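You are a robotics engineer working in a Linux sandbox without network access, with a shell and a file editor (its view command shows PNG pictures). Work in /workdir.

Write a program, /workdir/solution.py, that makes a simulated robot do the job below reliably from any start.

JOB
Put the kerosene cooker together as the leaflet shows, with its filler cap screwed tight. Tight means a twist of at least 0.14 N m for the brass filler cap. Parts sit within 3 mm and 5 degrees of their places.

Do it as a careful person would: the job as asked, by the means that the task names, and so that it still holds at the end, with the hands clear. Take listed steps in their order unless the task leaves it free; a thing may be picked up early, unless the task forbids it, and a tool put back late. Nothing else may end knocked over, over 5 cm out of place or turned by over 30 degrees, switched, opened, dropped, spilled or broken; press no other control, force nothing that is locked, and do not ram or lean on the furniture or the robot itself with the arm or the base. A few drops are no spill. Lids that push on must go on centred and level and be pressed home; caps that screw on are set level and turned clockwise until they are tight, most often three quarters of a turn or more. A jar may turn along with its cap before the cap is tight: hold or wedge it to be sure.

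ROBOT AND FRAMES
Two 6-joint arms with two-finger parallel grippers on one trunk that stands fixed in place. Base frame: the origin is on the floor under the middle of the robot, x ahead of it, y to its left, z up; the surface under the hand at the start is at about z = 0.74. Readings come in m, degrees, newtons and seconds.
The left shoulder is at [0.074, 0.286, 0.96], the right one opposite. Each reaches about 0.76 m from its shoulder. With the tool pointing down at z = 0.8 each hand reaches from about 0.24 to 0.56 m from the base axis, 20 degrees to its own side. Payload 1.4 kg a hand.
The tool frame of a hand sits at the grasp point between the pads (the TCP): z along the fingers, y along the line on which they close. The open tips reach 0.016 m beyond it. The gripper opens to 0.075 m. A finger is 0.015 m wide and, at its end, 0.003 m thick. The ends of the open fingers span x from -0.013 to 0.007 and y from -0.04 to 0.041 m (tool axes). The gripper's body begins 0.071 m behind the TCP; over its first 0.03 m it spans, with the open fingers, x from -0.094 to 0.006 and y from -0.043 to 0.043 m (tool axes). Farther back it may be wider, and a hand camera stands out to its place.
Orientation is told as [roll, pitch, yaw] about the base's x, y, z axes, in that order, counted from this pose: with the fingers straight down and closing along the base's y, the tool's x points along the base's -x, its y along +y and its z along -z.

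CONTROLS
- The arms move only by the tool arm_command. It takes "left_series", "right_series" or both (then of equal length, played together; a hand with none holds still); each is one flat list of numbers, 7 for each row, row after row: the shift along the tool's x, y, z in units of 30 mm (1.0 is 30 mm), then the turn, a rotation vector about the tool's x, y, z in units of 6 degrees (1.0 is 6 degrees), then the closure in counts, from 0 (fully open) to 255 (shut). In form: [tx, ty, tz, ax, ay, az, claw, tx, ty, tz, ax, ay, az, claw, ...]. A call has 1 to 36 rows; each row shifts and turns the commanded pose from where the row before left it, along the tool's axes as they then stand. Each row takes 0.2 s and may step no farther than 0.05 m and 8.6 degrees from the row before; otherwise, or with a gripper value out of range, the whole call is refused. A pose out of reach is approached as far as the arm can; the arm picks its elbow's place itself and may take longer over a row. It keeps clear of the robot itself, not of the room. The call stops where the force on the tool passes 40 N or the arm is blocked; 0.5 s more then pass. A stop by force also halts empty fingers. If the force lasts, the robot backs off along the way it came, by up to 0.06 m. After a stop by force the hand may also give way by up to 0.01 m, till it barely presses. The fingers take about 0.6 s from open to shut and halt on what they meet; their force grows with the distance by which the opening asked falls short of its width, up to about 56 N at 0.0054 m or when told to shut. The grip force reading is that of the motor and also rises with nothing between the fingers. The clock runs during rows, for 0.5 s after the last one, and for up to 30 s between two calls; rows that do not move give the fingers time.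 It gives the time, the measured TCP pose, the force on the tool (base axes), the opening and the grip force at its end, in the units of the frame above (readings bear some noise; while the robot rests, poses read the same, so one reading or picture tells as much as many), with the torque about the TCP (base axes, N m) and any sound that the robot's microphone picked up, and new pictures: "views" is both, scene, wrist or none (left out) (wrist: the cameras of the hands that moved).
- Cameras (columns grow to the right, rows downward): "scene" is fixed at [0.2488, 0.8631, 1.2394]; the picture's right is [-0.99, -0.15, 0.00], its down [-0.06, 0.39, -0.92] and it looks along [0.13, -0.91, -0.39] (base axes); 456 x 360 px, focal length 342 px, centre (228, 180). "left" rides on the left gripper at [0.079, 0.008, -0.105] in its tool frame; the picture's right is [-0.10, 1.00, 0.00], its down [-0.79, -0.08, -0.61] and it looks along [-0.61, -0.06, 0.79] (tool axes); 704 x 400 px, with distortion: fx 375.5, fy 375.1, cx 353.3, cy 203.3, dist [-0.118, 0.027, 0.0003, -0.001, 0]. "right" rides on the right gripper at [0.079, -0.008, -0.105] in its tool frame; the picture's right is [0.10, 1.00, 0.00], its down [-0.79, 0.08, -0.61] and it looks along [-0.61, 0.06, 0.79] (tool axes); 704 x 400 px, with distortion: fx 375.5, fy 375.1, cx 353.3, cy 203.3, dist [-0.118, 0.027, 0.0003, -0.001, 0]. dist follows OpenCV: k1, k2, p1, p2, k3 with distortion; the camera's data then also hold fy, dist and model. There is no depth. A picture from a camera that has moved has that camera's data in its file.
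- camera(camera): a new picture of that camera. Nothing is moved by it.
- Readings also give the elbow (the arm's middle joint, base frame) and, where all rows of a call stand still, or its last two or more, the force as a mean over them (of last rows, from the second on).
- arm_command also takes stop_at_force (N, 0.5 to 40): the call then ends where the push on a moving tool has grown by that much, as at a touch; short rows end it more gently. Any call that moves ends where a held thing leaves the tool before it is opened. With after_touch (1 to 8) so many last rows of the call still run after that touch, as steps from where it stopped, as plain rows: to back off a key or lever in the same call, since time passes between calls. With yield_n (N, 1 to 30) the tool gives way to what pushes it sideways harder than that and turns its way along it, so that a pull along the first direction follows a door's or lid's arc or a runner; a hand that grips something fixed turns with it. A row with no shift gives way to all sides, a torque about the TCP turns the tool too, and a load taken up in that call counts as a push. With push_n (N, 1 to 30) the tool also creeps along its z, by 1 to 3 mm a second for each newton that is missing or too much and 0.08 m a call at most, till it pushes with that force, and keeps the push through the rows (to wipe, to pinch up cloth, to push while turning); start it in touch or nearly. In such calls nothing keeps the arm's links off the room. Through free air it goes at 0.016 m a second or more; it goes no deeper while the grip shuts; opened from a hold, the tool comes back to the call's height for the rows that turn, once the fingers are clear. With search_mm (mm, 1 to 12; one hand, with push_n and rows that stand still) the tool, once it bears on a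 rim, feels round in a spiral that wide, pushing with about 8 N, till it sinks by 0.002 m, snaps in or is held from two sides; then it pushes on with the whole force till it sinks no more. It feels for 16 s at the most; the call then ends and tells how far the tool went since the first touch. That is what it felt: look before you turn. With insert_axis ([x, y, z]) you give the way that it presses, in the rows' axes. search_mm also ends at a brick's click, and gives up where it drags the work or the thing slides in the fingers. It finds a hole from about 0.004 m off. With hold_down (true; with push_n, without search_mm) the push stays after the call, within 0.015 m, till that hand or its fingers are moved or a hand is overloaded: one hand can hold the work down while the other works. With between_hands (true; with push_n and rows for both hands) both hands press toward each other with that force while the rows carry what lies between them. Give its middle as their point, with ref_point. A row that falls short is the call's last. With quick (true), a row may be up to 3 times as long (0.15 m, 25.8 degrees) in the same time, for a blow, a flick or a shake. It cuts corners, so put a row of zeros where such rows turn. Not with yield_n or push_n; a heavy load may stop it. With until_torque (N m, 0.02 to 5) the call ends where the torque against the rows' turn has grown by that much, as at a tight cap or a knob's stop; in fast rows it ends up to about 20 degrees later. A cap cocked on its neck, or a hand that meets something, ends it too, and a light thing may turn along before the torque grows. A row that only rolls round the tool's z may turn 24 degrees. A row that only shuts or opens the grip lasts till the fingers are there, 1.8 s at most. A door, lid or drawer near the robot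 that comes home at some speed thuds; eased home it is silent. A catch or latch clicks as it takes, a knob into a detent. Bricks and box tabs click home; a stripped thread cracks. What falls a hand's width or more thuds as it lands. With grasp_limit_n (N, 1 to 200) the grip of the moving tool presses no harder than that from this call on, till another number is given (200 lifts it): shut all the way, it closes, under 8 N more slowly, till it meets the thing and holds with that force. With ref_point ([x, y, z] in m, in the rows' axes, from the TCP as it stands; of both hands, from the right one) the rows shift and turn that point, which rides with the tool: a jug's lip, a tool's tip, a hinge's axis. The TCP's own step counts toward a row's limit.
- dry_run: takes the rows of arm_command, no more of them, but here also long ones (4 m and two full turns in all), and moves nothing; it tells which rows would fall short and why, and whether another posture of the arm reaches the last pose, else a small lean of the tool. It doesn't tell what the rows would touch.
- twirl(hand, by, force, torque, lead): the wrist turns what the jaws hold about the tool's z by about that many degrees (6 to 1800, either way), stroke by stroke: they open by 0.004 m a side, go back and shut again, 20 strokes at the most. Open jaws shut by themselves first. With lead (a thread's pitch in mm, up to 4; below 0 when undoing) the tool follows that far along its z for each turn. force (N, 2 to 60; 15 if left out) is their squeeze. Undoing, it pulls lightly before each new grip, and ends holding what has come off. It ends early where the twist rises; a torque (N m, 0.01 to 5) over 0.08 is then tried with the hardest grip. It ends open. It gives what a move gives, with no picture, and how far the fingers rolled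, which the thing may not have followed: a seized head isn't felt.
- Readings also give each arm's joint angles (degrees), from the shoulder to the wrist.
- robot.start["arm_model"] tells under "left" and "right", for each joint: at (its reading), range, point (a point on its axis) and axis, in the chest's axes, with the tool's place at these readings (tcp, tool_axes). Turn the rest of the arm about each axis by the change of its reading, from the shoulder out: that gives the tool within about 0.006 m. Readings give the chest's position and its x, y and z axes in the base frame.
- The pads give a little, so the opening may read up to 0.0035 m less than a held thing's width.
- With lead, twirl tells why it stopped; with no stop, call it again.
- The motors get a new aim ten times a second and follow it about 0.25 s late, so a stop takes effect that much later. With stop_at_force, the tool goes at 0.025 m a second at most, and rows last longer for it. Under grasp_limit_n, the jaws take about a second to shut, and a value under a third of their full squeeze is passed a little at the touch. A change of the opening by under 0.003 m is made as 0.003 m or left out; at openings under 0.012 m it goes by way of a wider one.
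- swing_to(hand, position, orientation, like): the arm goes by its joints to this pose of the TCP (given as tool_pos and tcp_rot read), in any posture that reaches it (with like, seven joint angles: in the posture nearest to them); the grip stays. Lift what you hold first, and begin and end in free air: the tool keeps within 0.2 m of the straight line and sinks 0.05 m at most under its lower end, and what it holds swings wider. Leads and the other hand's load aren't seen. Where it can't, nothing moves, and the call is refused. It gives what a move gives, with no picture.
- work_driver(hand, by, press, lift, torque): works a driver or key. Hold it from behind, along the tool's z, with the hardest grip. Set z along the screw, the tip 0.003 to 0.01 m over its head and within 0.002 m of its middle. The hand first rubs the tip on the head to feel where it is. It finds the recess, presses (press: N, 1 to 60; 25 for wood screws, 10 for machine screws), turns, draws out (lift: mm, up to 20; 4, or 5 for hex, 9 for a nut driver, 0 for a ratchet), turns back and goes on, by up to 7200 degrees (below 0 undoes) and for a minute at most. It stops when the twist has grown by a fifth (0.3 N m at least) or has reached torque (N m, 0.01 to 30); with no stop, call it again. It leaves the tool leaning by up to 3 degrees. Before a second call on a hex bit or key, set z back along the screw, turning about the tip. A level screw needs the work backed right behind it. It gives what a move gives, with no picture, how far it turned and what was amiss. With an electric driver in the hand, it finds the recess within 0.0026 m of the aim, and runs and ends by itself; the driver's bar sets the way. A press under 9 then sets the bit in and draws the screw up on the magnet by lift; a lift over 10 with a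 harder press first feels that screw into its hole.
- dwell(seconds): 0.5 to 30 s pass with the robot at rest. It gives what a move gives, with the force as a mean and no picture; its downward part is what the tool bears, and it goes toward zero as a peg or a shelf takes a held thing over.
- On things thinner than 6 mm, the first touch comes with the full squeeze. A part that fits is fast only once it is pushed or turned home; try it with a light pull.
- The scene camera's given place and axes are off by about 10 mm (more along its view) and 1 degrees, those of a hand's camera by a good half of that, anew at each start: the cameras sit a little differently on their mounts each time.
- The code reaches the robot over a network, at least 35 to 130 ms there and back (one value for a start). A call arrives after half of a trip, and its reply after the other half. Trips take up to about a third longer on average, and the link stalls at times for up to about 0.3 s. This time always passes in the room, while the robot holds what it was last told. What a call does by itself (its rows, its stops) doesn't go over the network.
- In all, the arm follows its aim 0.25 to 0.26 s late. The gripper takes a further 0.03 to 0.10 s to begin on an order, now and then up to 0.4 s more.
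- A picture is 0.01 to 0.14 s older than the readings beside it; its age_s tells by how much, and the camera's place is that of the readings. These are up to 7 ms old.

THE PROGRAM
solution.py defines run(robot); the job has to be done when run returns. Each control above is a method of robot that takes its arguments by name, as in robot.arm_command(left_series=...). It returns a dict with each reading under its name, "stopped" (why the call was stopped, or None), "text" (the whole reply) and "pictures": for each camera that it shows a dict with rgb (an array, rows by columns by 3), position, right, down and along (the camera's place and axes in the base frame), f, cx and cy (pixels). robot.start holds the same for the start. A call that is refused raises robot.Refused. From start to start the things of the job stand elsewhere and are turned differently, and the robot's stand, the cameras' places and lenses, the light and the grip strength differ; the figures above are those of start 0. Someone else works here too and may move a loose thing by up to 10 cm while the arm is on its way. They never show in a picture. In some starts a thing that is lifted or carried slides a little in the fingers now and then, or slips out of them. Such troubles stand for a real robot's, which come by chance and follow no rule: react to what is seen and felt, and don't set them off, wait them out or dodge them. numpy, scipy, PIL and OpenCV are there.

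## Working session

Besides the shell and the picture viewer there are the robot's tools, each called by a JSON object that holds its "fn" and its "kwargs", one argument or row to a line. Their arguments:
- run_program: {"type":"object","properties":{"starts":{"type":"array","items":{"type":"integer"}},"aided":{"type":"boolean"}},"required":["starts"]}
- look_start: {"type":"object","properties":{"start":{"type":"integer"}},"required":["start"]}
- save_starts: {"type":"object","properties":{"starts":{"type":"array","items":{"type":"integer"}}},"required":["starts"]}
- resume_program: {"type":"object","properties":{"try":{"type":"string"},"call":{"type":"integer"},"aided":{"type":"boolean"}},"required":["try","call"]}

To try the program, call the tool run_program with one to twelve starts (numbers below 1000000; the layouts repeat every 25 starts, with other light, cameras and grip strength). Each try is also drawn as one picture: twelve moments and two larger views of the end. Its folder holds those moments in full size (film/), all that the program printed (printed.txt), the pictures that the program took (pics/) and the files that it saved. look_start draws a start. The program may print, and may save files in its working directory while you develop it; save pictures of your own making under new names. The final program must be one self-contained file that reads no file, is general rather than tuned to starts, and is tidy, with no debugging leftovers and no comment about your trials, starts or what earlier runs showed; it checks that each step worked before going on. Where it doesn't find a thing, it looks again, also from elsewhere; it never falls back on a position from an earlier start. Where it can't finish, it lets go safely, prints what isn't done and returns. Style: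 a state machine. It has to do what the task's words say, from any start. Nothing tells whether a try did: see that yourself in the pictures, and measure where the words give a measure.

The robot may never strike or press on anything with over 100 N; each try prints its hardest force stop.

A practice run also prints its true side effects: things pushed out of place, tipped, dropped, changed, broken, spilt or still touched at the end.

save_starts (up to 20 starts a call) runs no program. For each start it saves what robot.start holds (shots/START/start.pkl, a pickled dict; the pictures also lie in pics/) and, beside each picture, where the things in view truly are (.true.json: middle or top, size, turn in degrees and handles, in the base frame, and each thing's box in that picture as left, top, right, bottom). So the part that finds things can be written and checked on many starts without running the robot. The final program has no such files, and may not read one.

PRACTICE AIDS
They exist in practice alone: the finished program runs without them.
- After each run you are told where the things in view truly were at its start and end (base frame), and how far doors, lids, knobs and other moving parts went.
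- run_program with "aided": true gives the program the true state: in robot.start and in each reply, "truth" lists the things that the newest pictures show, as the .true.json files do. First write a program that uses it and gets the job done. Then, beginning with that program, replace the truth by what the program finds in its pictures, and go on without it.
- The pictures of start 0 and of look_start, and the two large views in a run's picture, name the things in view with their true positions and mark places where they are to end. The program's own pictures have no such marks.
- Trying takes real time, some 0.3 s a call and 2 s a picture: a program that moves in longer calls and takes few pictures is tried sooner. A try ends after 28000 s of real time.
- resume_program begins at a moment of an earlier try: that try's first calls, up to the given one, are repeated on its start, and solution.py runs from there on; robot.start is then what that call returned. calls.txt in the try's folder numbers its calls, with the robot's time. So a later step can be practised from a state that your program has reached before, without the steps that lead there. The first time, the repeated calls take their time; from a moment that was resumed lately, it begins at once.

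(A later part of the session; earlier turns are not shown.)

```bash
cd /workdir && cat src/c_vision.py
```

```text
# ---------------------------------------------------------------- pictures

DIRECTIONS = 12


def camera_pose(picture):
    axes = np.array([picture["right"], picture["down"], picture["along"]], float).T
    return pose(Rotation.from_matrix(axes).as_matrix(), picture["position"])


class Lens:
    def __init__(self, picture):
        self.focal = np.array([picture["f"], picture.get("fy", picture["f"])])
        self.centre = np.array([picture["cx"], picture["cy"]])
        self.distortion = np.array(picture.get("dist", np.zeros(5)), float)
        self.size = np.array(picture["rgb"].shape[1::-1])

    def project(self, points):
        depth = np.maximum(points[..., 2], MM)
        x, y = points[..., 0] / depth, points[..., 1] / depth
        k1, k2, p1, p2, k3 = self.distortion
        r = np.minimum(x * x + y * y, 4)
        gain = 1 + r * (k1 + r * (k2 + r * k3))
        bent = [x * gain + 2 * p1 * x * y + p2 * (r + 2 * x * x),
                y * gain + 2 * p2 * x * y + p1 * (r + 2 * y * y)]
        return np.stack(bent, -1) * self.focal + self.centre

    def rays(self, pixels):
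        matrix = np.array([[self.focal[0], 0, self.centre[0]], [0, self.focal[1], self.centre[1]],
                           [0, 0, 1]])
        flat = cv2.undistortPointsIter(np.asarray(pixels, float).reshape(-1, 1, 2), matrix,
                                       self.distortion, None, None, (3, 20, 1e-8)).reshape(-1, 2)
        return np.c_[flat, np.ones(len(flat))]

    def coarse_rays(self):
        """A ray for each square of four pixels."""
        return self.rays(grid((0.5, 0.5), self.size, 2))


class Sight:
    """What a camera can see past the robot's own hands and arms."""

    def __init__(self, lens):
        self.lens = lens
        self.depth = np.full(lens.size[::-1], 9, np.float32)

    def cover(self, pieces, rim):
        """Marks convex pieces, given by points in the camera's frame, with a rim in pixels."""
        for points in sorted(pieces, key=lambda piece: -piece[:, 2].min()):
            if points[:, 2].max() > 0.02:
                points = np.maximum(points, (-9, -9, 0.012))
                hull = cv2.convexHull(np.round(self.lens.project(points)).astype(np.int32))
                cv2.fillConvexPoly(self.depth, hull, points[:, 2].min())
                cv2.polylines(self.depth, [hull], True, points[:, 2].min(), 2 * rim + 1)

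    def place(self, pixels, border=3):
        """Rows and columns of pixels, and whether they lie in the picture."""
        inside = ((pixels >= border) & (pixels < self.lens.size - border - 1)).all(-1)
        spot = np.where(inside[..., None], pixels + 0.5, 0).astype(int)
        return spot[..., 1], spot[..., 0], inside

    def shows(self, points, border=3, depth=None):
        row, column, inside = self.place(self.lens.project(points), border)
        depth = self.depth if depth is None else depth
        return inside & (points[..., 2] > 0.03) & (points[..., 2] < depth[row, column])


class Outline:
    """Samples along a thing's visible edges, in the thing's own frame."""

    def __init__(self, points, tangents):
        self.points, self.tangents = points, tangents

    def __len__(self):
        return len(self.points)

    def pick(self, which):
        return Outline(self.points[which], self.tangents[which])

    def thinned(self, count):
        return self.pick(np.linspace(0, len(self) - 1, min(count, len(self))).astype(int))

    def drawn(self, lens, frame):
        pixels = lens.project(carry(frame, self.points))
        return pixels, unit(lens.project(carry(frame, self.points + 1e-4 * self.tangents)) - pixels)


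class View(Sight):
    """One picture, and the search for a model's edges in it."""

    def __init__(self, picture, side, joints):
        super().__init__(Lens(picture))
        self.side, self.joints, self.camera, self.scores = side, joints, None, {}
        self.colour = cv2.GaussianBlur(picture["rgb"].astype(np.float32), (0, 0), 0.6)
        self.maps = {}

    def sample(self, image, pixels):
        pixels = pixels.astype(np.float32)
        return cv2.remap(image, pixels[..., 0], pixels[..., 1], cv2.INTER_LINEAR,
                         borderMode=cv2.BORDER_REPLICATE)

    def outline(self, shape, frame, others=(), spacing=4):
        """The edges of a shape at a pose in the camera's frame, less what is hidden."""
        eye = inverse(frame)[:3, 3]
        step = max(spacing * length(eye - shape.middle) / self.lens.focal[0], MM)
        edges = Outline(*shape.edges(eye, step))
        edges = edges.pick(self.shows(carry(frame, edges.points)))
        for other, place in [(shape, frame), *others]:
            back = inverse(place)
            edges = edges.pick(~other.hides(carry(back @ frame, edges.points), back[:3, 3]))
        return edges

    def match(self, edges, frame, reach):
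        """For each sample the nearest clear edge across it: its plane, distance and weight."""
        pixels, along = edges.drawn(self.lens, frame)
        across = np.c_[-along[:, 1], along[:, 0]]
        steps = np.arange(-2 * reach - 2, 2 * reach + 3) / 2
        line = pixels[:, None] + steps[:, None] * across[:, None]
        colour = sum(self.sample(self.colour, line + k * along[:, None]) for k in (-1.5, 0, 1.5)) / 3
        slope = length(colour[:, 2:] - colour[:, :-2])
        before, here, after = slope[:, :-2], slope[:, 1:-1], slope[:, 2:]
        row, column, inside = self.place(line[:, 2:-2])
        free = inside & (self.depth[row, column] > carry(frame, edges.points)[:, 2:])
        contrast = here / (colour[:, 2:-2].mean(2) + 25) * ((here > before) & (here >= after) & free)
        steps = steps[2:-2]
        liked = np.minimum(contrast, 0.35) * np.exp(-0.5 * (steps / (0.6 * reach)) ** 2)
        best = np.arange(len(edges)), liked.argmax(1)
        bend = np.minimum(before[best] - 2 * here[best] + after[best], -1e-6)
        away = steps[best[1]] + np.clip(0.25 * (before[best] - after[best]) / bend, -0.25, 0.25)
        found = pixels + away[:, None] * across
        planes = np.cross(self.lens.rays(found), self.lens.rays(found + along))
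        planes *= self.lens.focal[0] / length(planes[:, :2])[:, None]
        return planes, away, np.clip((contrast[best] - 0.025) / 0.1, 0, 1)

    def unevenness(self, points):
        """How much the brightness varies over some points in the camera's frame; None if hidden."""
        points = points[self.shows(points)] if self.shows(points).mean() > 0.8 else []
        if len(points):
            dark, light = np.percentile(self.sample(self.colour, self.lens.project(points)[None]).mean(2), (8, 92))
            return (light - dark) / (light + 10)

    def edge_map(self, blur):
        """For each direction, how much an edge that runs that way stands out near each pixel."""
        if blur not in self.maps:
            scale = 32 * (cv2.GaussianBlur(self.colour.mean(2), (0, 0), 3) + 25)[..., None]
            dx, dy = (cv2.Scharr(self.colour, -1, *way) / scale for way in ((1, 0), (0, 1)))
            xx, xy, yy = (dx * dx).sum(2), (dx * dy).sum(2), (dy * dy).sum(2)
            slope = np.sqrt((xx + yy) / 2 + np.hypot((xx - yy) / 2, xy))
            bearing = np.arctan2(2 * xy, xx - yy) / 2
            grid = np.dstack(np.meshgrid(*map(np.arange, self.lens.size)))
            step = np.dstack([np.cos(bearing), np.sin(bearing)])
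            crest = (slope >= self.sample(slope, grid + step)) & (slope > self.sample(slope, grid - step))
            free = self.depth > 0.15
            crest = crest * free * np.clip((slope - 0.02) / 0.06, 0, 1)
            layers = []
            for k in range(DIRECTIONS):
                layer = crest * np.maximum(np.cos(2 * (bearing - k * np.pi / DIRECTIONS)), 0) ** 4
                layer = np.minimum(cv2.GaussianBlur(layer, (0, 0), blur) * blur * 2.5, 1)
                layers.append((layer - cv2.blur(layer, (31, 31))) * free)
            self.maps[blur] = np.round(100 * np.array(layers)).astype(np.int8)
        return self.maps[blur]

    def support(self, pixels, along, blur):
        """How well the picture's edges bear out samples at these pixels (about 0 to 1 each)."""
        layer = np.round(np.arctan2(along[..., 0], -along[..., 1]) / np.pi * DIRECTIONS).astype(int)
        row, column, inside = self.place(pixels)
        return self.edge_map(blur)[layer % DIRECTIONS, row, column] * inside / 100


def misfit(planes, points, frame):
    """Distances in pixels of points from their matched edges, and their slopes for a nudge."""
    seen = carry(frame, points)
    error = np.sum(planes * seen, 1) / seen[:, 2]
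    slope = (planes - error[:, None] * UP) / seen[:, 2:] @ frame[:3, :3]
    return error, np.c_[slope, np.cross(points, slope)]
```

```bash
cd /workdir && cat src/d_world.py
```

```text
# ---------------------------------------------------------------- the estimate of the world

BOARD_TOP = 0.752
TABLE_TOP = 0.740
UNSEEN_TOP = 0.91
OFFSET, SAG, STAND, MOUNT, FLEX = (slice(6 * k, 6 * k + 6) for k in range(5))
FLEX_SPREAD = spread(0.5, 0.5, 0.5, 0.13, 0.13, 0.13)
ARM_MEAN = np.r_[np.zeros(6), np.array([0, 1.3, 0.5, 4.5, 4.5, 0]) * DEG,
                 spread(0, 0, 0, 0, -0.6, 0), np.zeros(12)]
ARM_SPREAD = np.r_[np.array([0.8, 1, 1.2, 3, 2.2, 2.2]) * DEG,
                   np.array([0.01, 0.8, 1.2, 2, 2.5, 1]) * DEG,
                   spread(12, 3, 3, 0.4, 0.5, 0.2), spread(5, 5, 5.5, 0.4, 0.4, 0.4), FLEX_SPREAD]
SEEN, CLEAR = 0.3, 0.39
# Some edges of these parts hardly ever show, so their scores are scaled up.
SCORE_GAIN = {"burner": 1.2, "support": 1.2}


class Fingers:
    """The edges of a hand's fingers at some opening, as its own camera sees them."""

    middle = leeway = np.zeros(3)
    round = False

    def __init__(self, width):
        self.width = width

    def edges(self, eye, step):
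        points, tangents = [], []
        for sign, line in itertools.product((1, -1), FINGER_EDGES):
            start, end = on_finger(line, sign, self.width)
            along = np.linspace(0.1, 0.9, int(length(end - start) / step) + 2)[:, None]
            points.append(start + along * (end - start))
            tangents.append(np.tile(unit(end - start), (len(along), 1)))
        return np.vstack(points), np.vstack(tangents)

    def hides(self, points, eye):
        return np.zeros(len(points), bool)


class Thing:
    """Something that the filter follows. It rides on its parent: None, a side or a thing.

    homes: the seats that it may be found in, each as a thing and a pose on that.
    """

    def __init__(self, kind, block):
        self.kind, self.block, self.shape = kind, block, SHAPES.get(kind)
        self.parent = self.base = self.last_place = None
        self.missed, self.homes = 0, []


class World:
    """A Kalman filter over the errors of both arms and the poses of all things."""

    def __init__(self, start):
        self.state, self.cover = np.zeros(0), np.zeros((0, 0))
        self.chance = np.random.default_rng(0)
        self.joints, self.width, self.things = {}, {}, []
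        self.arm = {side: self._grow(ARM_MEAN, ARM_SPREAD) for side in SIDES}
        self.fingers = {side: self._thing("fingers") for side in SIDES}
        self.lens = {side: Lens(start["pictures"][side]) for side in SIDES}
        self.mount = {side: inverse(read_pose(start, side)) @ camera_pose(start["pictures"][side])
                      for side in SIDES}
        self.note(start)
        for side in SIDES:
            self.put(self.fingers[side], self.tool(side), spread(0.4, 0.3, 0.4, 0.3, 0.3, 0.3), side)

    def _grow(self, mean, sigma):
        size = len(self.state)
        self.state, self.cover = np.r_[self.state, mean], np.pad(self.cover, (0, len(mean)))
        self.cover[size:, size:] = np.diag(sigma**2)
        return slice(size, len(self.state))

    def _thing(self, kind):
        return Thing(kind, self._grow(np.zeros(6), np.ones(6)))

    def add(self, kind):
        self.things.append(self._thing(kind))
        return self.things[-1]

    def known(self):
        return [thing for thing in self.things
                if thing.base is not None and getattr(thing.parent, "base", 0) is not None]

    def held(self, side):
        return [thing for thing in self.things if thing.parent == side]

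    def floor(self):
        """How high things may reach whose places are not known."""
        missing = [thing for thing in self.things if thing.base is None]
        if not self.things or any(thing.kind in ("tank", "board") for thing in missing):
            return UNSEEN_TOP
        return max([BOARD_TOP + max(t.shape.height, t.shape.radius) for t in missing], default=TABLE_TOP)

    def note(self, reply):
        """Takes in new readings."""
        for side in SIDES:
            joints = solve_joints(side, read_pose(reply, side))
            if np.isnan(joints).any():
                joints = np.delete(reply[side + "_joint angles"], 2) * DEG
                joints *= (-1, 1, 1, 1, 1, -1) if side == "left" else 1
            self.move(side, joints)
            self.width[side] = reply[side + "_width"]

    def move(self, side, joints):
        """An arm that has moved flexes in a new way."""
        moved = abs(joints - self.joints.get(side, joints)).max()
        self.joints[side] = joints
        if moved > 0.1 * DEG:
            flex, kept = self.flex(side), np.exp(-0.03 - moved / 0.4)
            self.state[flex] *= kept
            self.cover[flex] *= kept
            self.cover[:, flex] *= kept
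            self.cover[flex, flex] += (1 - kept**2) * FLEX_SPREAD**2

    def flex(self, side):
        return np.arange(len(self.state))[self.arm[side]][FLEX]

    def put(self, thing, frame, sigma, parent=None):
        """Starts a thing's estimate anew."""
        thing.parent, thing.base = parent, inverse(self.frame_of(parent)) @ frame
        self.state[thing.block] = self.cover[thing.block] = self.cover[:, thing.block] = 0
        self.doubt(thing, sigma)

    def doubt(self, thing, sigma):
        turns = not (thing.shape and thing.shape.round)
        self.cover[thing.block, thing.block] += np.diag(sigma**2 * (1, 1, 1, 1, 1, turns))

    def lose(self, thing):
        """Forgets a thing's pose, but for a hint of where to look first."""
        if thing.base is not None:
            thing.last_place = carry(self.frame_of(thing), thing.shape.middle)
        thing.parent = thing.base = None

    # Where things are, and how that changes with the state.

    def tool(self, side, joints=None):
        """The true pose of the tool at these readings of the joints."""
        errors = self.state[self.arm[side]]
        joints = (self.joints[side] if joints is None else joints) + errors[OFFSET]
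        joints = joints + errors[SAG] * levers(side, joints)
        return self._stand(side) @ chain(side, joints)[0] @ nudge(errors[FLEX])

    def _stand(self, side):
        shoulder = pose(at=SHOULDER[side])
        return shoulder @ nudge(self.state[self.arm[side]][STAND]) @ inverse(shoulder)

    def joints_for(self, side, tool):
        errors = self.state[self.arm[side]]
        joints = solve_joints(side, inverse(self._stand(side)) @ tool @ inverse(nudge(errors[FLEX])))
        return joints - errors[SAG] * levers(side, joints) - errors[OFFSET]

    def eye(self, side):
        """The camera in the tool's frame."""
        return self.mount[side] @ nudge(self.state[self.arm[side]][MOUNT])

    def camera(self, side, joints=None):
        return self.tool(side, joints) @ self.eye(side)

    def frame_of(self, what):
        if what is None:
            return np.eye(4)
        if what in SIDES:
            return self.tool(what)
        return self.frame_of(what.parent) @ what.base @ nudge(self.state[what.block])

    def _motion(self, what):
        """Twists in the base frame for each entry of the state."""
        if isinstance(what, Thing):
            twists = self._motion(what.parent)
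            twists[:, what.block] = adjoint(self.frame_of(what))
            return twists
        twists = np.zeros((6, len(self.state)))
        if what is not None:
            own = twists[:, self.arm[what]]
            joints = self.joints[what] + self.state[self.arm[what]][OFFSET]
            own[:, OFFSET] = jacobian(what, joints)
            own[:, SAG] = own[:, OFFSET] * levers(what, joints)
            own[:, STAND], own[:, FLEX] = adjoint(pose(at=SHOULDER[what])), adjoint(self.tool(what))
        return twists

    def _in_view(self, view, thing):
        """A thing's pose in a view, and its nudge for each entry of the state."""
        camera, frame = self.camera(view.side), self.frame_of(thing)
        eye = self._motion(view.side)
        eye[:, self.arm[view.side]][:, MOUNT] = adjoint(camera)
        return inverse(camera) @ frame, adjoint(inverse(frame)) @ (self._motion(thing) - eye)

    def unsure(self, thing, other, point):
        """The standard deviation of a point of one thing, seen from another."""
        twists = self._motion(thing) - self._motion(other)
        slope = twists[:3] - skew(carry(self.frame_of(thing), point)) @ twists[3:]
        return np.sqrt(np.linalg.eigvalsh(slope @ self.cover @ slope.T)[-1])

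    # Pictures.

    def cover_hand(self, sight, side, back, rim=4, width=None):
        width = self.width[side] if width is None else width
        pieces = [on_finger(piece, sign, width) for piece in FINGER_PIECES for sign in (1, -1)]
        sight.cover([carry(back, piece) for piece in pieces + [PALM]], rim)

    def cover_robot(self, view):
        other = SIDES[view.side == "left"]
        back = inverse(self.camera(view.side))
        balls = np.vstack([link_balls(chain(other, self.joints[other])[1]),
                           np.c_[carry(self.tool(other), HAND_BALLS[-7:, :3]), HAND_BALLS[-7:, 3]]])
        view.cover([carry(back, ball[:3]) + 0.8 * ball[3] * BOX_SIGNS for ball in balls], 2)
        self.cover_hand(view, other, back @ self.tool(other), 3)
        self.cover_hand(view, view.side, inverse(self.eye(view.side)))

    def outline(self, view, thing, frame=None):
        back = inverse(self.camera(view.side, view.joints))
        frame = back @ (self.frame_of(thing) if frame is None else frame)
        others = [] if thing.kind == "fingers" else [
            (other.shape, back @ self.frame_of(other)) for other in self.known() if other is not thing]
        return view.outline(thing.shape, frame, [pair for pair in others
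                                                 if may_hide(*pair, thing.shape, frame)])

    def _smear(self, view, outlines):
        """Pixels and directions of samples, and the main ways in which they may be off."""
        root = np.linalg.cholesky(self.cover + 1e-14 * np.eye(len(self.cover)))
        pixels, along, moves = [], [], []
        for thing, edges in outlines.items():
            frame, slope = self._in_view(view, thing)
            here, way = edges.drawn(view.lens, frame)
            steps = [view.lens.project(carry(frame @ nudge(1e-5 * e), edges.points)) for e in np.eye(6)]
            moves.append(np.moveaxis(np.array(steps) - here, 0, -1) / 1e-5 @ (slope @ root))
            pixels.append(here)
            along.append(way)
        pixels, along, moves = map(np.concatenate, (pixels, along, moves))
        across = along[:, :1] * moves[:, 1] - along[:, 1:] * moves[:, 0]
        squares, ways = np.linalg.eigh(across.T @ across / len(across))
        ways, sizes = ways[:, :-7:-1], np.sqrt(abs(squares[:-7:-1]))
        return pixels, along, moves @ ways, root @ ways, sizes

    def _guesses(self, view, outlines):
        """Changes of the state that bring outlines roughly on to the picture's edges."""
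        total = sum(map(len, outlines.values()))
        few = {thing: edges.thinned(max(16, 220 * len(edges) // total)) for thing, edges in outlines.items()}
        pixels, along, moves, steps, sizes = self._smear(view, few)
        if sizes[0] < 1.3:
            return [0]
        tried, grain = np.zeros((1, 6)), 1.25
        for blur, count, kept in ((4, 2500, 40), (2, 1600, 16), (2, 800, 3)):
            tried = np.repeat(tried, count // len(tried), 0)
            tried += self.chance.normal(size=tried.shape) * grain * (sizes > 0.5)
            placed = pixels + np.einsum("nij,kj->kni", moves, tried)
            score = view.support(placed, along, blur).mean(1) - 0.002 * np.sum(tried**2, 1)
            best, order = [], np.argsort(-score)
            while len(order) and len(best) < kept:
                best.append(tried[order[0]])
                order = order[length((tried[order] - best[-1]) * sizes) > blur]
            tried, grain = np.array(best), np.minimum(blur / np.maximum(sizes, 1e-6), 0.7)
        return list(tried @ steps.T)

    def _refine(self, view, things, prior, reaches):
        """Iterated update from the present state; gives the new covariance."""
        for reach in reaches:
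            if reach in (reaches[0], 3):
                outlines = {thing: self.outline(view, thing) for thing in things}
            matches = {thing: view.match(edges, self._in_view(view, thing)[0], reach)
                       for thing, edges in outlines.items() if len(edges)}
            for _ in range(2):
                weight, pull = np.zeros_like(self.cover), np.zeros_like(self.state)
                for thing, (planes, _, trust) in matches.items():
                    frame, slope = self._in_view(view, thing)
                    error, rate = misfit(planes, outlines[thing].points, frame)
                    blur = 0.4**2 + (0.25 * MM * view.lens.focal[0] / length(frame[:3, 3])) ** 2
                    trust = trust / (1 + (error / (0.3 * reach)) ** 2) / blur
                    trust *= min(0.5, 50 / len(trust))
                    # The model's width and height are a little unsure, and so say little of distance.
                    sizes = rate[:, :3] * outlines[thing].points * thing.shape.leeway
                    sizes = np.c_[sizes[:, :2].sum(1), sizes[:, 2]]
                    weighted = rate.T * trust
                    weighted -= weighted @ sizes @ np.linalg.solve(
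                        np.eye(2) + sizes.T * trust @ sizes, sizes.T * trust)
                    weight += slope.T @ (weighted @ rate) @ slope
                    pull += slope.T @ (weighted @ error)
                cover = np.linalg.solve(np.eye(len(pull)) + self.cover @ weight, self.cover)
                self.state = prior + cover @ (weight @ (self.state - prior) - pull)
        return (cover + cover.T) / 2, outlines

    def _fit(self, view, outlines):
        """Updates the estimate with a group of things; gives each one's score."""
        prior, results = self.state.copy(), []
        for guess in self._guesses(view, outlines):
            self.state = prior + guess
            cover, fitted = self._refine(view, list(outlines), prior, (5, 3, 2))
            marks = {thing: view.support(*edges.drawn(view.lens, self._in_view(view, thing)[0]), 1)
                     for thing, edges in fitted.items()}
            scores = {thing: SCORE_GAIN.get(thing.kind, 1) * mark.sum()
                      / max(len(mark), 0.7 * len(outlines[thing])) for thing, mark in marks.items()}
            change = self.state - prior
            surprise = change @ np.linalg.solve(self.cover + 1e-14 * np.eye(len(prior)), change)
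            merit = np.average(list(scores.values()), weights=list(map(len, outlines.values())))
            results.append((merit - 0.002 * surprise, self.state, cover, scores, surprise))
        _, state, cover, scores, surprise = max(results, key=lambda result: result[0])
        good = {thing: edges for thing, edges in outlines.items() if scores[thing] >= SEEN}
        self.state = prior
        if len(good) == len(outlines) and surprise < 60:
            self.state, self.cover = state, cover
            return scores
        scores = dict.fromkeys(scores, 0.0) | {t: s for t, s in scores.items() if s < SEEN}
        if len(good) == len(outlines) > 1:
            for thing in sorted(good, key=lambda thing: -len(good[thing])):
                scores |= self._fit(view, {thing: good[thing]})
        elif 0 < len(good) < len(outlines):
            scores |= self._fit(view, good)
        return scores

    def fit_fingers(self, view):
        """Finds where the camera sits on its hand, from the open fingers in a bare view."""
        fingers = self.fingers[view.side]
        fingers.shape = Fingers(self.width[view.side])
        return self._fit(view, {fingers: self.outline(view, fingers)})[fingers] >= SEEN

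    def observe(self, view, things=None):
        """Updates the estimate from a view, which gets a score for each thing that should show."""
        before = self.state.copy(), self.cover.copy()
        scores = self._observe(view, self.known() if things is None else list(things))
        fixed = [thing for thing in scores if thing.kind in ("tank", "board")]
        if fixed and max(scores[thing] for thing in fixed) < 0.4:
            first = self.state, self.cover
            self.state, self.cover = before
            flex = self.flex(view.side)
            self.cover[flex, flex] += (5 * FLEX_SPREAD) ** 2
            again = self._observe(view, list(scores))
            if sum(again.values()) > 1.2 * sum(scores.values()):
                scores = again
            else:
                self.state, self.cover = first
        for thing in self.known():
            thing.base = thing.base @ nudge(self.state[thing.block])
            self.state[thing.block] = 0
        view.camera = self.camera(view.side)
        view.scores |= scores

    def follow(self, view, thing):
        """Tries farther afield for a thing that doesn't show; only a clear match counts there."""
        first = view.scores.get(thing, SEEN)
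        for sigma in (spread(3, 3, 3, 3, 3, 3), spread(7, 7, 7, 8, 8, 8)) if first < SEEN else ():
            before, bases = (self.state.copy(), self.cover.copy()), [other.base for other in self.things]
            self.doubt(thing, sigma)
            self.observe(view, [thing])
            if view.scores[thing] >= CLEAR:
                return
            (self.state, self.cover), view.scores[thing] = before, first
            for other, base in zip(self.things, bases):
                other.base = base
            view.camera = self.camera(view.side)

    def recall(self, views):
        """Updates the estimate from earlier views of things that have not moved since."""
        now = dict(self.joints)
        for view in views:
            self.move(view.side, view.joints)
            self.observe(view)
        for side in SIDES:
            self.move(side, now[side])

    def _observe(self, view, waiting):
        """Fits things in groups, those first whose place in the picture is best known."""
        scores = {}
        while True:
            outlines = {thing: self.outline(view, thing) for thing in waiting}
            outlines = {thing: edges for thing, edges in outlines.items() if len(edges) >= 14}
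            if not outlines:
                return scores
            smear = {thing: self._smear(view, {thing: edges.thinned(24)})[-1][0]
                     for thing, edges in outlines.items()}
            limit = max(1.5, 1.4 * min(smear.values()))
            scores |= self._fit(view, {t: edges for t, edges in outlines.items() if smear[t] <= limit})
            waiting = [thing for thing in outlines if thing not in scores]


def read_pose(reply, side):
    rot = Rotation.from_euler("xyz", reply[side + "_tcp_rot"], degrees=True).as_matrix()
    return pose(rot @ DOWN, reply[side + "_tool_pos"])


def may_hide(shape, frame, other, other_frame):
    """Whether one shape might stand before another; both poses are in a camera's frame."""
    a, b = carry(frame, shape.middle), carry(other_frame, other.middle)
    sizes = np.array([shape.reach / length(a), other.reach / length(b)])
    return (length(a) - shape.reach < length(b) + other.reach
            and (sizes.max() >= 1 or angle_between(a, b) < np.arcsin(sizes).sum()))
```

```bash
cd /workdir && cat src/e_arm.py
```

```text
# ---------------------------------------------------------------- room to move, and moving

STICKING = np.array([0.3, 0.85, -0.8, 0.55, 0.55, 0.45]) * DEG
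FADING = np.array([-1.5, -1.5, 1.25, 1.25, -1, -1, 0.8, 0.8, -0.6, -0.6, 0.35, 0.35, 0])
STIFFNESS = np.array([80, 80, 80, 10, 10, 10.0])
JOINT_COST = np.array([0.4, 0.35, 0.3, 0.2, 0.2, 0.12])


def other_side(side):
    return SIDES[side == "left"]


def claw_for(width):
    return int(np.clip(255 * (1 - width / OPEN), 0, 255))


def in_reach(side, joints, margin=0.0):
    """Whether joints keep within their ranges, with the camera clear of the shoulder."""
    camera = carry(chain(side, joints)[0], CAMERA_AT)
    return (((joints > JOINT_LOW + margin) & (joints < JOINT_HIGH - margin)).all(-1)
            & (length((camera - SHOULDER[side])[..., :2]) > 0.125) & (camera[..., 0] > 0.12))


def arm_balls(world, side, joints):
    """Coarse balls round an arm and its hand."""
    fingers = np.array([(0, 0, 0, 0.02), (-0.02, 0, -0.04, 0.045)]) + (0, 0, 0, world.width[side] / 2)
    hand = np.vstack([HAND_BALLS, fingers])
    return np.vstack([link_balls(chain(side, joints)[1]),
                      np.c_[carry(world.tool(side, joints), hand[:, :3]), hand[:, 3]]])


class Room:
    """Measures how far one arm, with what it holds, stays from everything else."""

    def __init__(self, world, side, width=None, load=None, skip=(), alone=False):
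        self.world, self.side = world, side
        self.balls = hand_balls(world.width[side] if width is None else width)
        self.floor, held = world.floor(), world.held(side)
        loads = [(thing.shape, thing.base) for thing in held if thing not in skip]
        for shape, frame in loads + ([load] if load else []):
            self.balls = np.vstack([self.balls, np.c_[carry(frame, shape.balls[:, :3]), shape.balls[:, 3]]])
        self.things = [(thing.shape, inverse(world.frame_of(thing))) for thing in world.known()
                       if thing not in held and thing not in skip]
        other = other_side(side)
        self.other = arm_balls(world, other, world.joints[other])
        if alone:
            self.other = np.array([[*SHOULDER[other], 0.06]])
        boards = [world.frame_of(thing) for thing in world.known() if thing.kind == "board"]
        self.back = boards[0][:2, 3] + (0.2, -0.1) if boards else np.array([0.6, -0.2])

    def from_things(self, points, radius):
        gap = points[..., 2] - self.floor - radius
        for shape, back in self.things:
            local = carry(back, points)
            near = length(local - shape.middle) < shape.reach + radius + 0.04
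            if near.any():
                gap[near] = np.minimum(gap[near], shape.distance(local[near]) - radius[near])
        return gap

    def clearance(self, joints):
        """The least gap at each of a stack of joint readings; negative out of reach."""
        reached = in_reach(self.side, joints)
        gaps = np.full(len(joints), -1.0)
        if not reached.any():
            return gaps
        joints = joints[reached]
        links = link_balls(chain(self.side, joints)[1])
        hand = carry(self.world.tool(self.side, joints), self.balls[:, :3])
        points = np.concatenate([hand, links[..., :3]], 1)
        radius = np.broadcast_to(np.r_[self.balls[:, 3], links[0, :, 3]], points.shape[:2])
        x, y, z = np.moveaxis(points, -1, 0)
        behind = np.maximum(self.back[0] + 0.45 * (z - TABLE_TOP) - x, self.back[1] - y) - radius
        trunk = np.maximum(x - 0.16, z - 0.9) - radius
        gap = np.minimum(self.from_things(points, radius), np.minimum(behind + 0.02, trunk)).min(1)
        apart = length(points[:, ::3, None] - self.other[:, :3]) - self.other[:, 3] - radius[:, ::3, None]
        gaps[reached] = np.minimum(gap, apart.min((1, 2)) - 0.015)
        return gaps

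    def route(self, goal, margin=0.02):
        """Joint readings to pass through on a clear way to a goal, with less margin if need be."""
        for part in (1, 1, 0.7, 0.5, 0.3):
            way = self._route(goal, part * margin)
            if way is not None:
                return way
        raise Trouble(f"no clear way for the {self.side} arm")

    def _route(self, goal, margin):
        world, side = self.world, self.side
        ends = np.array([world.joints[side], goal])
        tools = world.tool(side, ends)
        allowed = np.minimum(self.clearance(ends) - 3 * MM, margin)
        nodes = [ends]
        for tool in tools:
            out = unit((tool[:3, 3] - SHOULDER[side]) * (1, 1, 0))
            raised = [pose(turn(np.cross(out, UP), pitch) @ tool[:3, :3], tool[:3, 3] + up * UP - back * out)
                      for up in (0.03, 0.07, 0.12, 0.18) for back, pitch in
                      ((0, 0), (0.06, 0), (0.13, 0), (0, 15 * DEG), (0.06, 30 * DEG))]
            strayed = pose(at=world.chance.uniform((-0.06, -0.06, 0.02), (0.06, 0.06, 0.2), (12, 3))) @ tool
            nodes.append(world.joints_for(side, np.vstack([raised, strayed])))
        mixes = ends[0] + world.chance.random((80, 1)) * (ends[1] - ends[0])
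        nodes.append(mixes + world.chance.normal((0, -0.25, 0, -0.2, 0, 0), 0.3, mixes.shape))
        nodes = np.vstack(nodes)

        def clear(joints):
            away = length(world.tool(side, joints)[:, None, :3, 3] - tools[:, :3, 3])
            away = np.maximum(away, 0.1 * abs(joints[:, None] - ends).max(-1))
            return self.clearance(joints) >= np.minimum((allowed + 0.25 * away).min(1), margin)

        nodes = nodes[clear(nodes) | (np.arange(len(nodes)) < 2)]
        cost = length((nodes[:, None] - nodes) * JOINT_COST) + 0.02
        checked = set()
        while True:
            before = dijkstra(cost, indices=1, return_predecessors=True)[1]
            if before[0] < 0:
                return None
            way = [0]
            while way[-1] != 1:
                way.append(before[way[-1]])
            for a, b in zip(way, way[1:]):
                if (a, b) not in checked:
                    checked.add((a, b))
                    if not clear(np.linspace(nodes[a], nodes[b], int(cost[a, b] / 0.012) + 2)[1:-1]).all():
                        cost[a, b] = cost[b, a] = np.inf
                        break
            else:
                return nodes[way[1:]]


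class Arm:
    """Drives one arm to true poses, against the sticking of its joints."""

    def __init__(self, robot, world, side):
        self.robot, self.world, self.side = robot, world, side
        self.claw, self.reply, self.way_out = 0, robot.start, None
        self.resync()

    @property
    def joints(self):
        return self.world.joints[self.side]

    @property
    def tool(self):
        return self.world.tool(self.side)

    @property
    def width(self):
        return self.world.width[self.side]

    def resync(self):
        self.aim = self.joints.copy()

    def note(self, reply):
        self.reply = reply
        self.world.note(reply)
        for thing in self.world.held(self.side):
            if self.width < 0.4 * HOLDS[thing.kind].thick:
                self.world.lose(thing)
                self.resync()
                raise Trouble(f"the {thing.kind} slipped out of the fingers")

    def play(self, path, **options):
        """Sends the arm through joint angles, one row each. False if it was held up."""
        path = np.vstack([self.aim, path])
        tools = chain(self.side, path)[0]
        rows = []
        for step in inverse(tools[:-1]) @ tools[1:]:
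            twist = twist_of(step)
            count = int(max(length(twist[:3]) / 0.048, length(twist[3:]) / (8.4 * DEG))) + 1
            for k in range(count):
                along = twist[:3] @ rotation(twist[3:] * k / count)
                rows.append([*along / count / 0.03, *twist[3:] / count / (6 * DEG), self.claw])
        for first in range(0, len(rows), 36):
            series = [float(value) for row in rows[first:first + 36] for value in row]
            self.note(self.robot.arm_command(**{self.side + "_series": series}, **options))
            if self.reply["stopped"]:
                self.resync()
                return False
        self.aim = path[-1]
        return True

    def glide(self, goal, pace=1.0):
        """Rows for an eased move in joint space."""
        far = length((goal - self.aim) * JOINT_COST)
        count = int(max(far / 0.03, abs(goal - self.aim).max() / (6 * DEG)) / pace) + 2
        along = np.arange(1, count + 1)[:, None] / count
        return self.aim + (along - 0.1 * np.sin(2 * np.pi * along)) * (goal - self.aim)

    def travel(self, goal, margin=0.02):
        """Goes to joint readings by a clear way."""
        laden = self.world.held(self.side)
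        for _ in range(3):
            for node in Room(self.world, self.side).route(goal, margin):
                if not self.play(self.glide(node, 0.7 if laden else 1)) or self.behind() > 6 * DEG:
                    self.resync()
                    break
            else:
                return
            margin += 0.01
        raise Trouble(f"the {self.side} arm is held up")

    def behind(self):
        return abs(self.aim - self.joints).max()

    def solve(self, tool):
        joints = self.world.joints_for(self.side, tool)
        if np.isnan(joints).any():
            raise Trouble(f"out of the {self.side} arm's reach")
        return joints

    def settle(self, tool, within=0.8 * MM, point=(0, 0, 0)):
        """Brings the tool to a pose in free air. A fading tremble frees the joints."""
        for _ in range(3):
            goal = self.solve(tool)
            self.play(np.vstack([self.glide(goal, 0.5), goal + FADING[:, None] * STICKING]))
            self.resync()
            if length(carry(self.tool, point) - carry(tool, point)) < within:
                break

    def effort(self, force, point):
        """How far the joints are to be told past their place to exert a force at a point."""
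        return jacobian(self.side, self.aim).T @ np.r_[force, np.cross(point, force)] / STIFFNESS

    def bear(self, weight, point):
        """Takes up a weight that acts at a point, or with a negative one gives it off."""
        aim = self.aim
        self.play(aim + self.effort(weight * UP, point) + FADING[8:, None] * STICKING)
        self.aim = aim

    def creep(self, tool, speed=0.008):
        """Moves straight to a pose, trembling so that the joints keep up."""
        start = self.world.tool(self.side, self.aim)
        step = twist_of(inverse(start) @ tool)
        count = int(max(length(step[:3]), 0.1 * length(step[3:])) / (0.2 * speed)) + 1
        along = np.minimum(np.arange(1, count + 5) / count, 1)
        path = self.solve(np.array([start @ nudge(part * step) for part in along]))
        tremble = np.where(np.arange(len(path)) % 4 < 2, 0.95, -0.95)
        return self.play(np.vstack([path + tremble[:, None] * STICKING,
                                    path[-1] + FADING[6:, None] * STICKING]))

    def press(self, force, point):
        """Presses down at a point for a moment, trembling, and lets the joints go slack again."""
        goal = self.aim + self.effort(-force * UP, point)
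        self.play(goal + np.r_[1, 1, -1, -1, FADING[2:]][:, None] * STICKING)
        self.play(self.joints + FADING[8:, None] * STICKING)

    def sweep(self, tools, push=0.0):
        """Follows poses briskly while pushing down, and comes to rest free of the joints' friction."""
        path = self.solve(tools)
        lead = 0.8 * abs(STICKING) * np.tanh(np.gradient(path, axis=0) / (0.05 * DEG))
        path = path + self.effort(-push * UP, tools[-1][:3, 3])
        if not self.play(np.vstack([path + lead, path[-1] + FADING[4:, None] * STICKING])):
            raise Trouble(f"the {self.side} hand is held up")

    def back_off(self):
        """Leaves a tight place by the way it came."""
        way, self.way_out = self.way_out, None
        if way is not None:
            self.creep(pose(at=way) @ self.tool, 0.025)
            self.resync()

    def set_width(self, width):
        self.claw = claw_for(width)
        self.rest()

    def grip(self, force=200):
        self.claw = 255
        self.play(np.tile(self.aim, (5, 1)), grasp_limit_n=force)

    def rest(self):
        self.play(self.aim[None])

    def photo(self):
        picture = self.robot.camera(camera=self.side)["pictures"][self.side]
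        joints = solve_joints(self.side, camera_pose(picture) @ inverse(self.world.mount[self.side]))
        if not np.isnan(joints).any():
            self.world.move(self.side, joints)
        view = View(picture, self.side, self.joints.copy())
        self.world.cover_robot(view)
        return view
```

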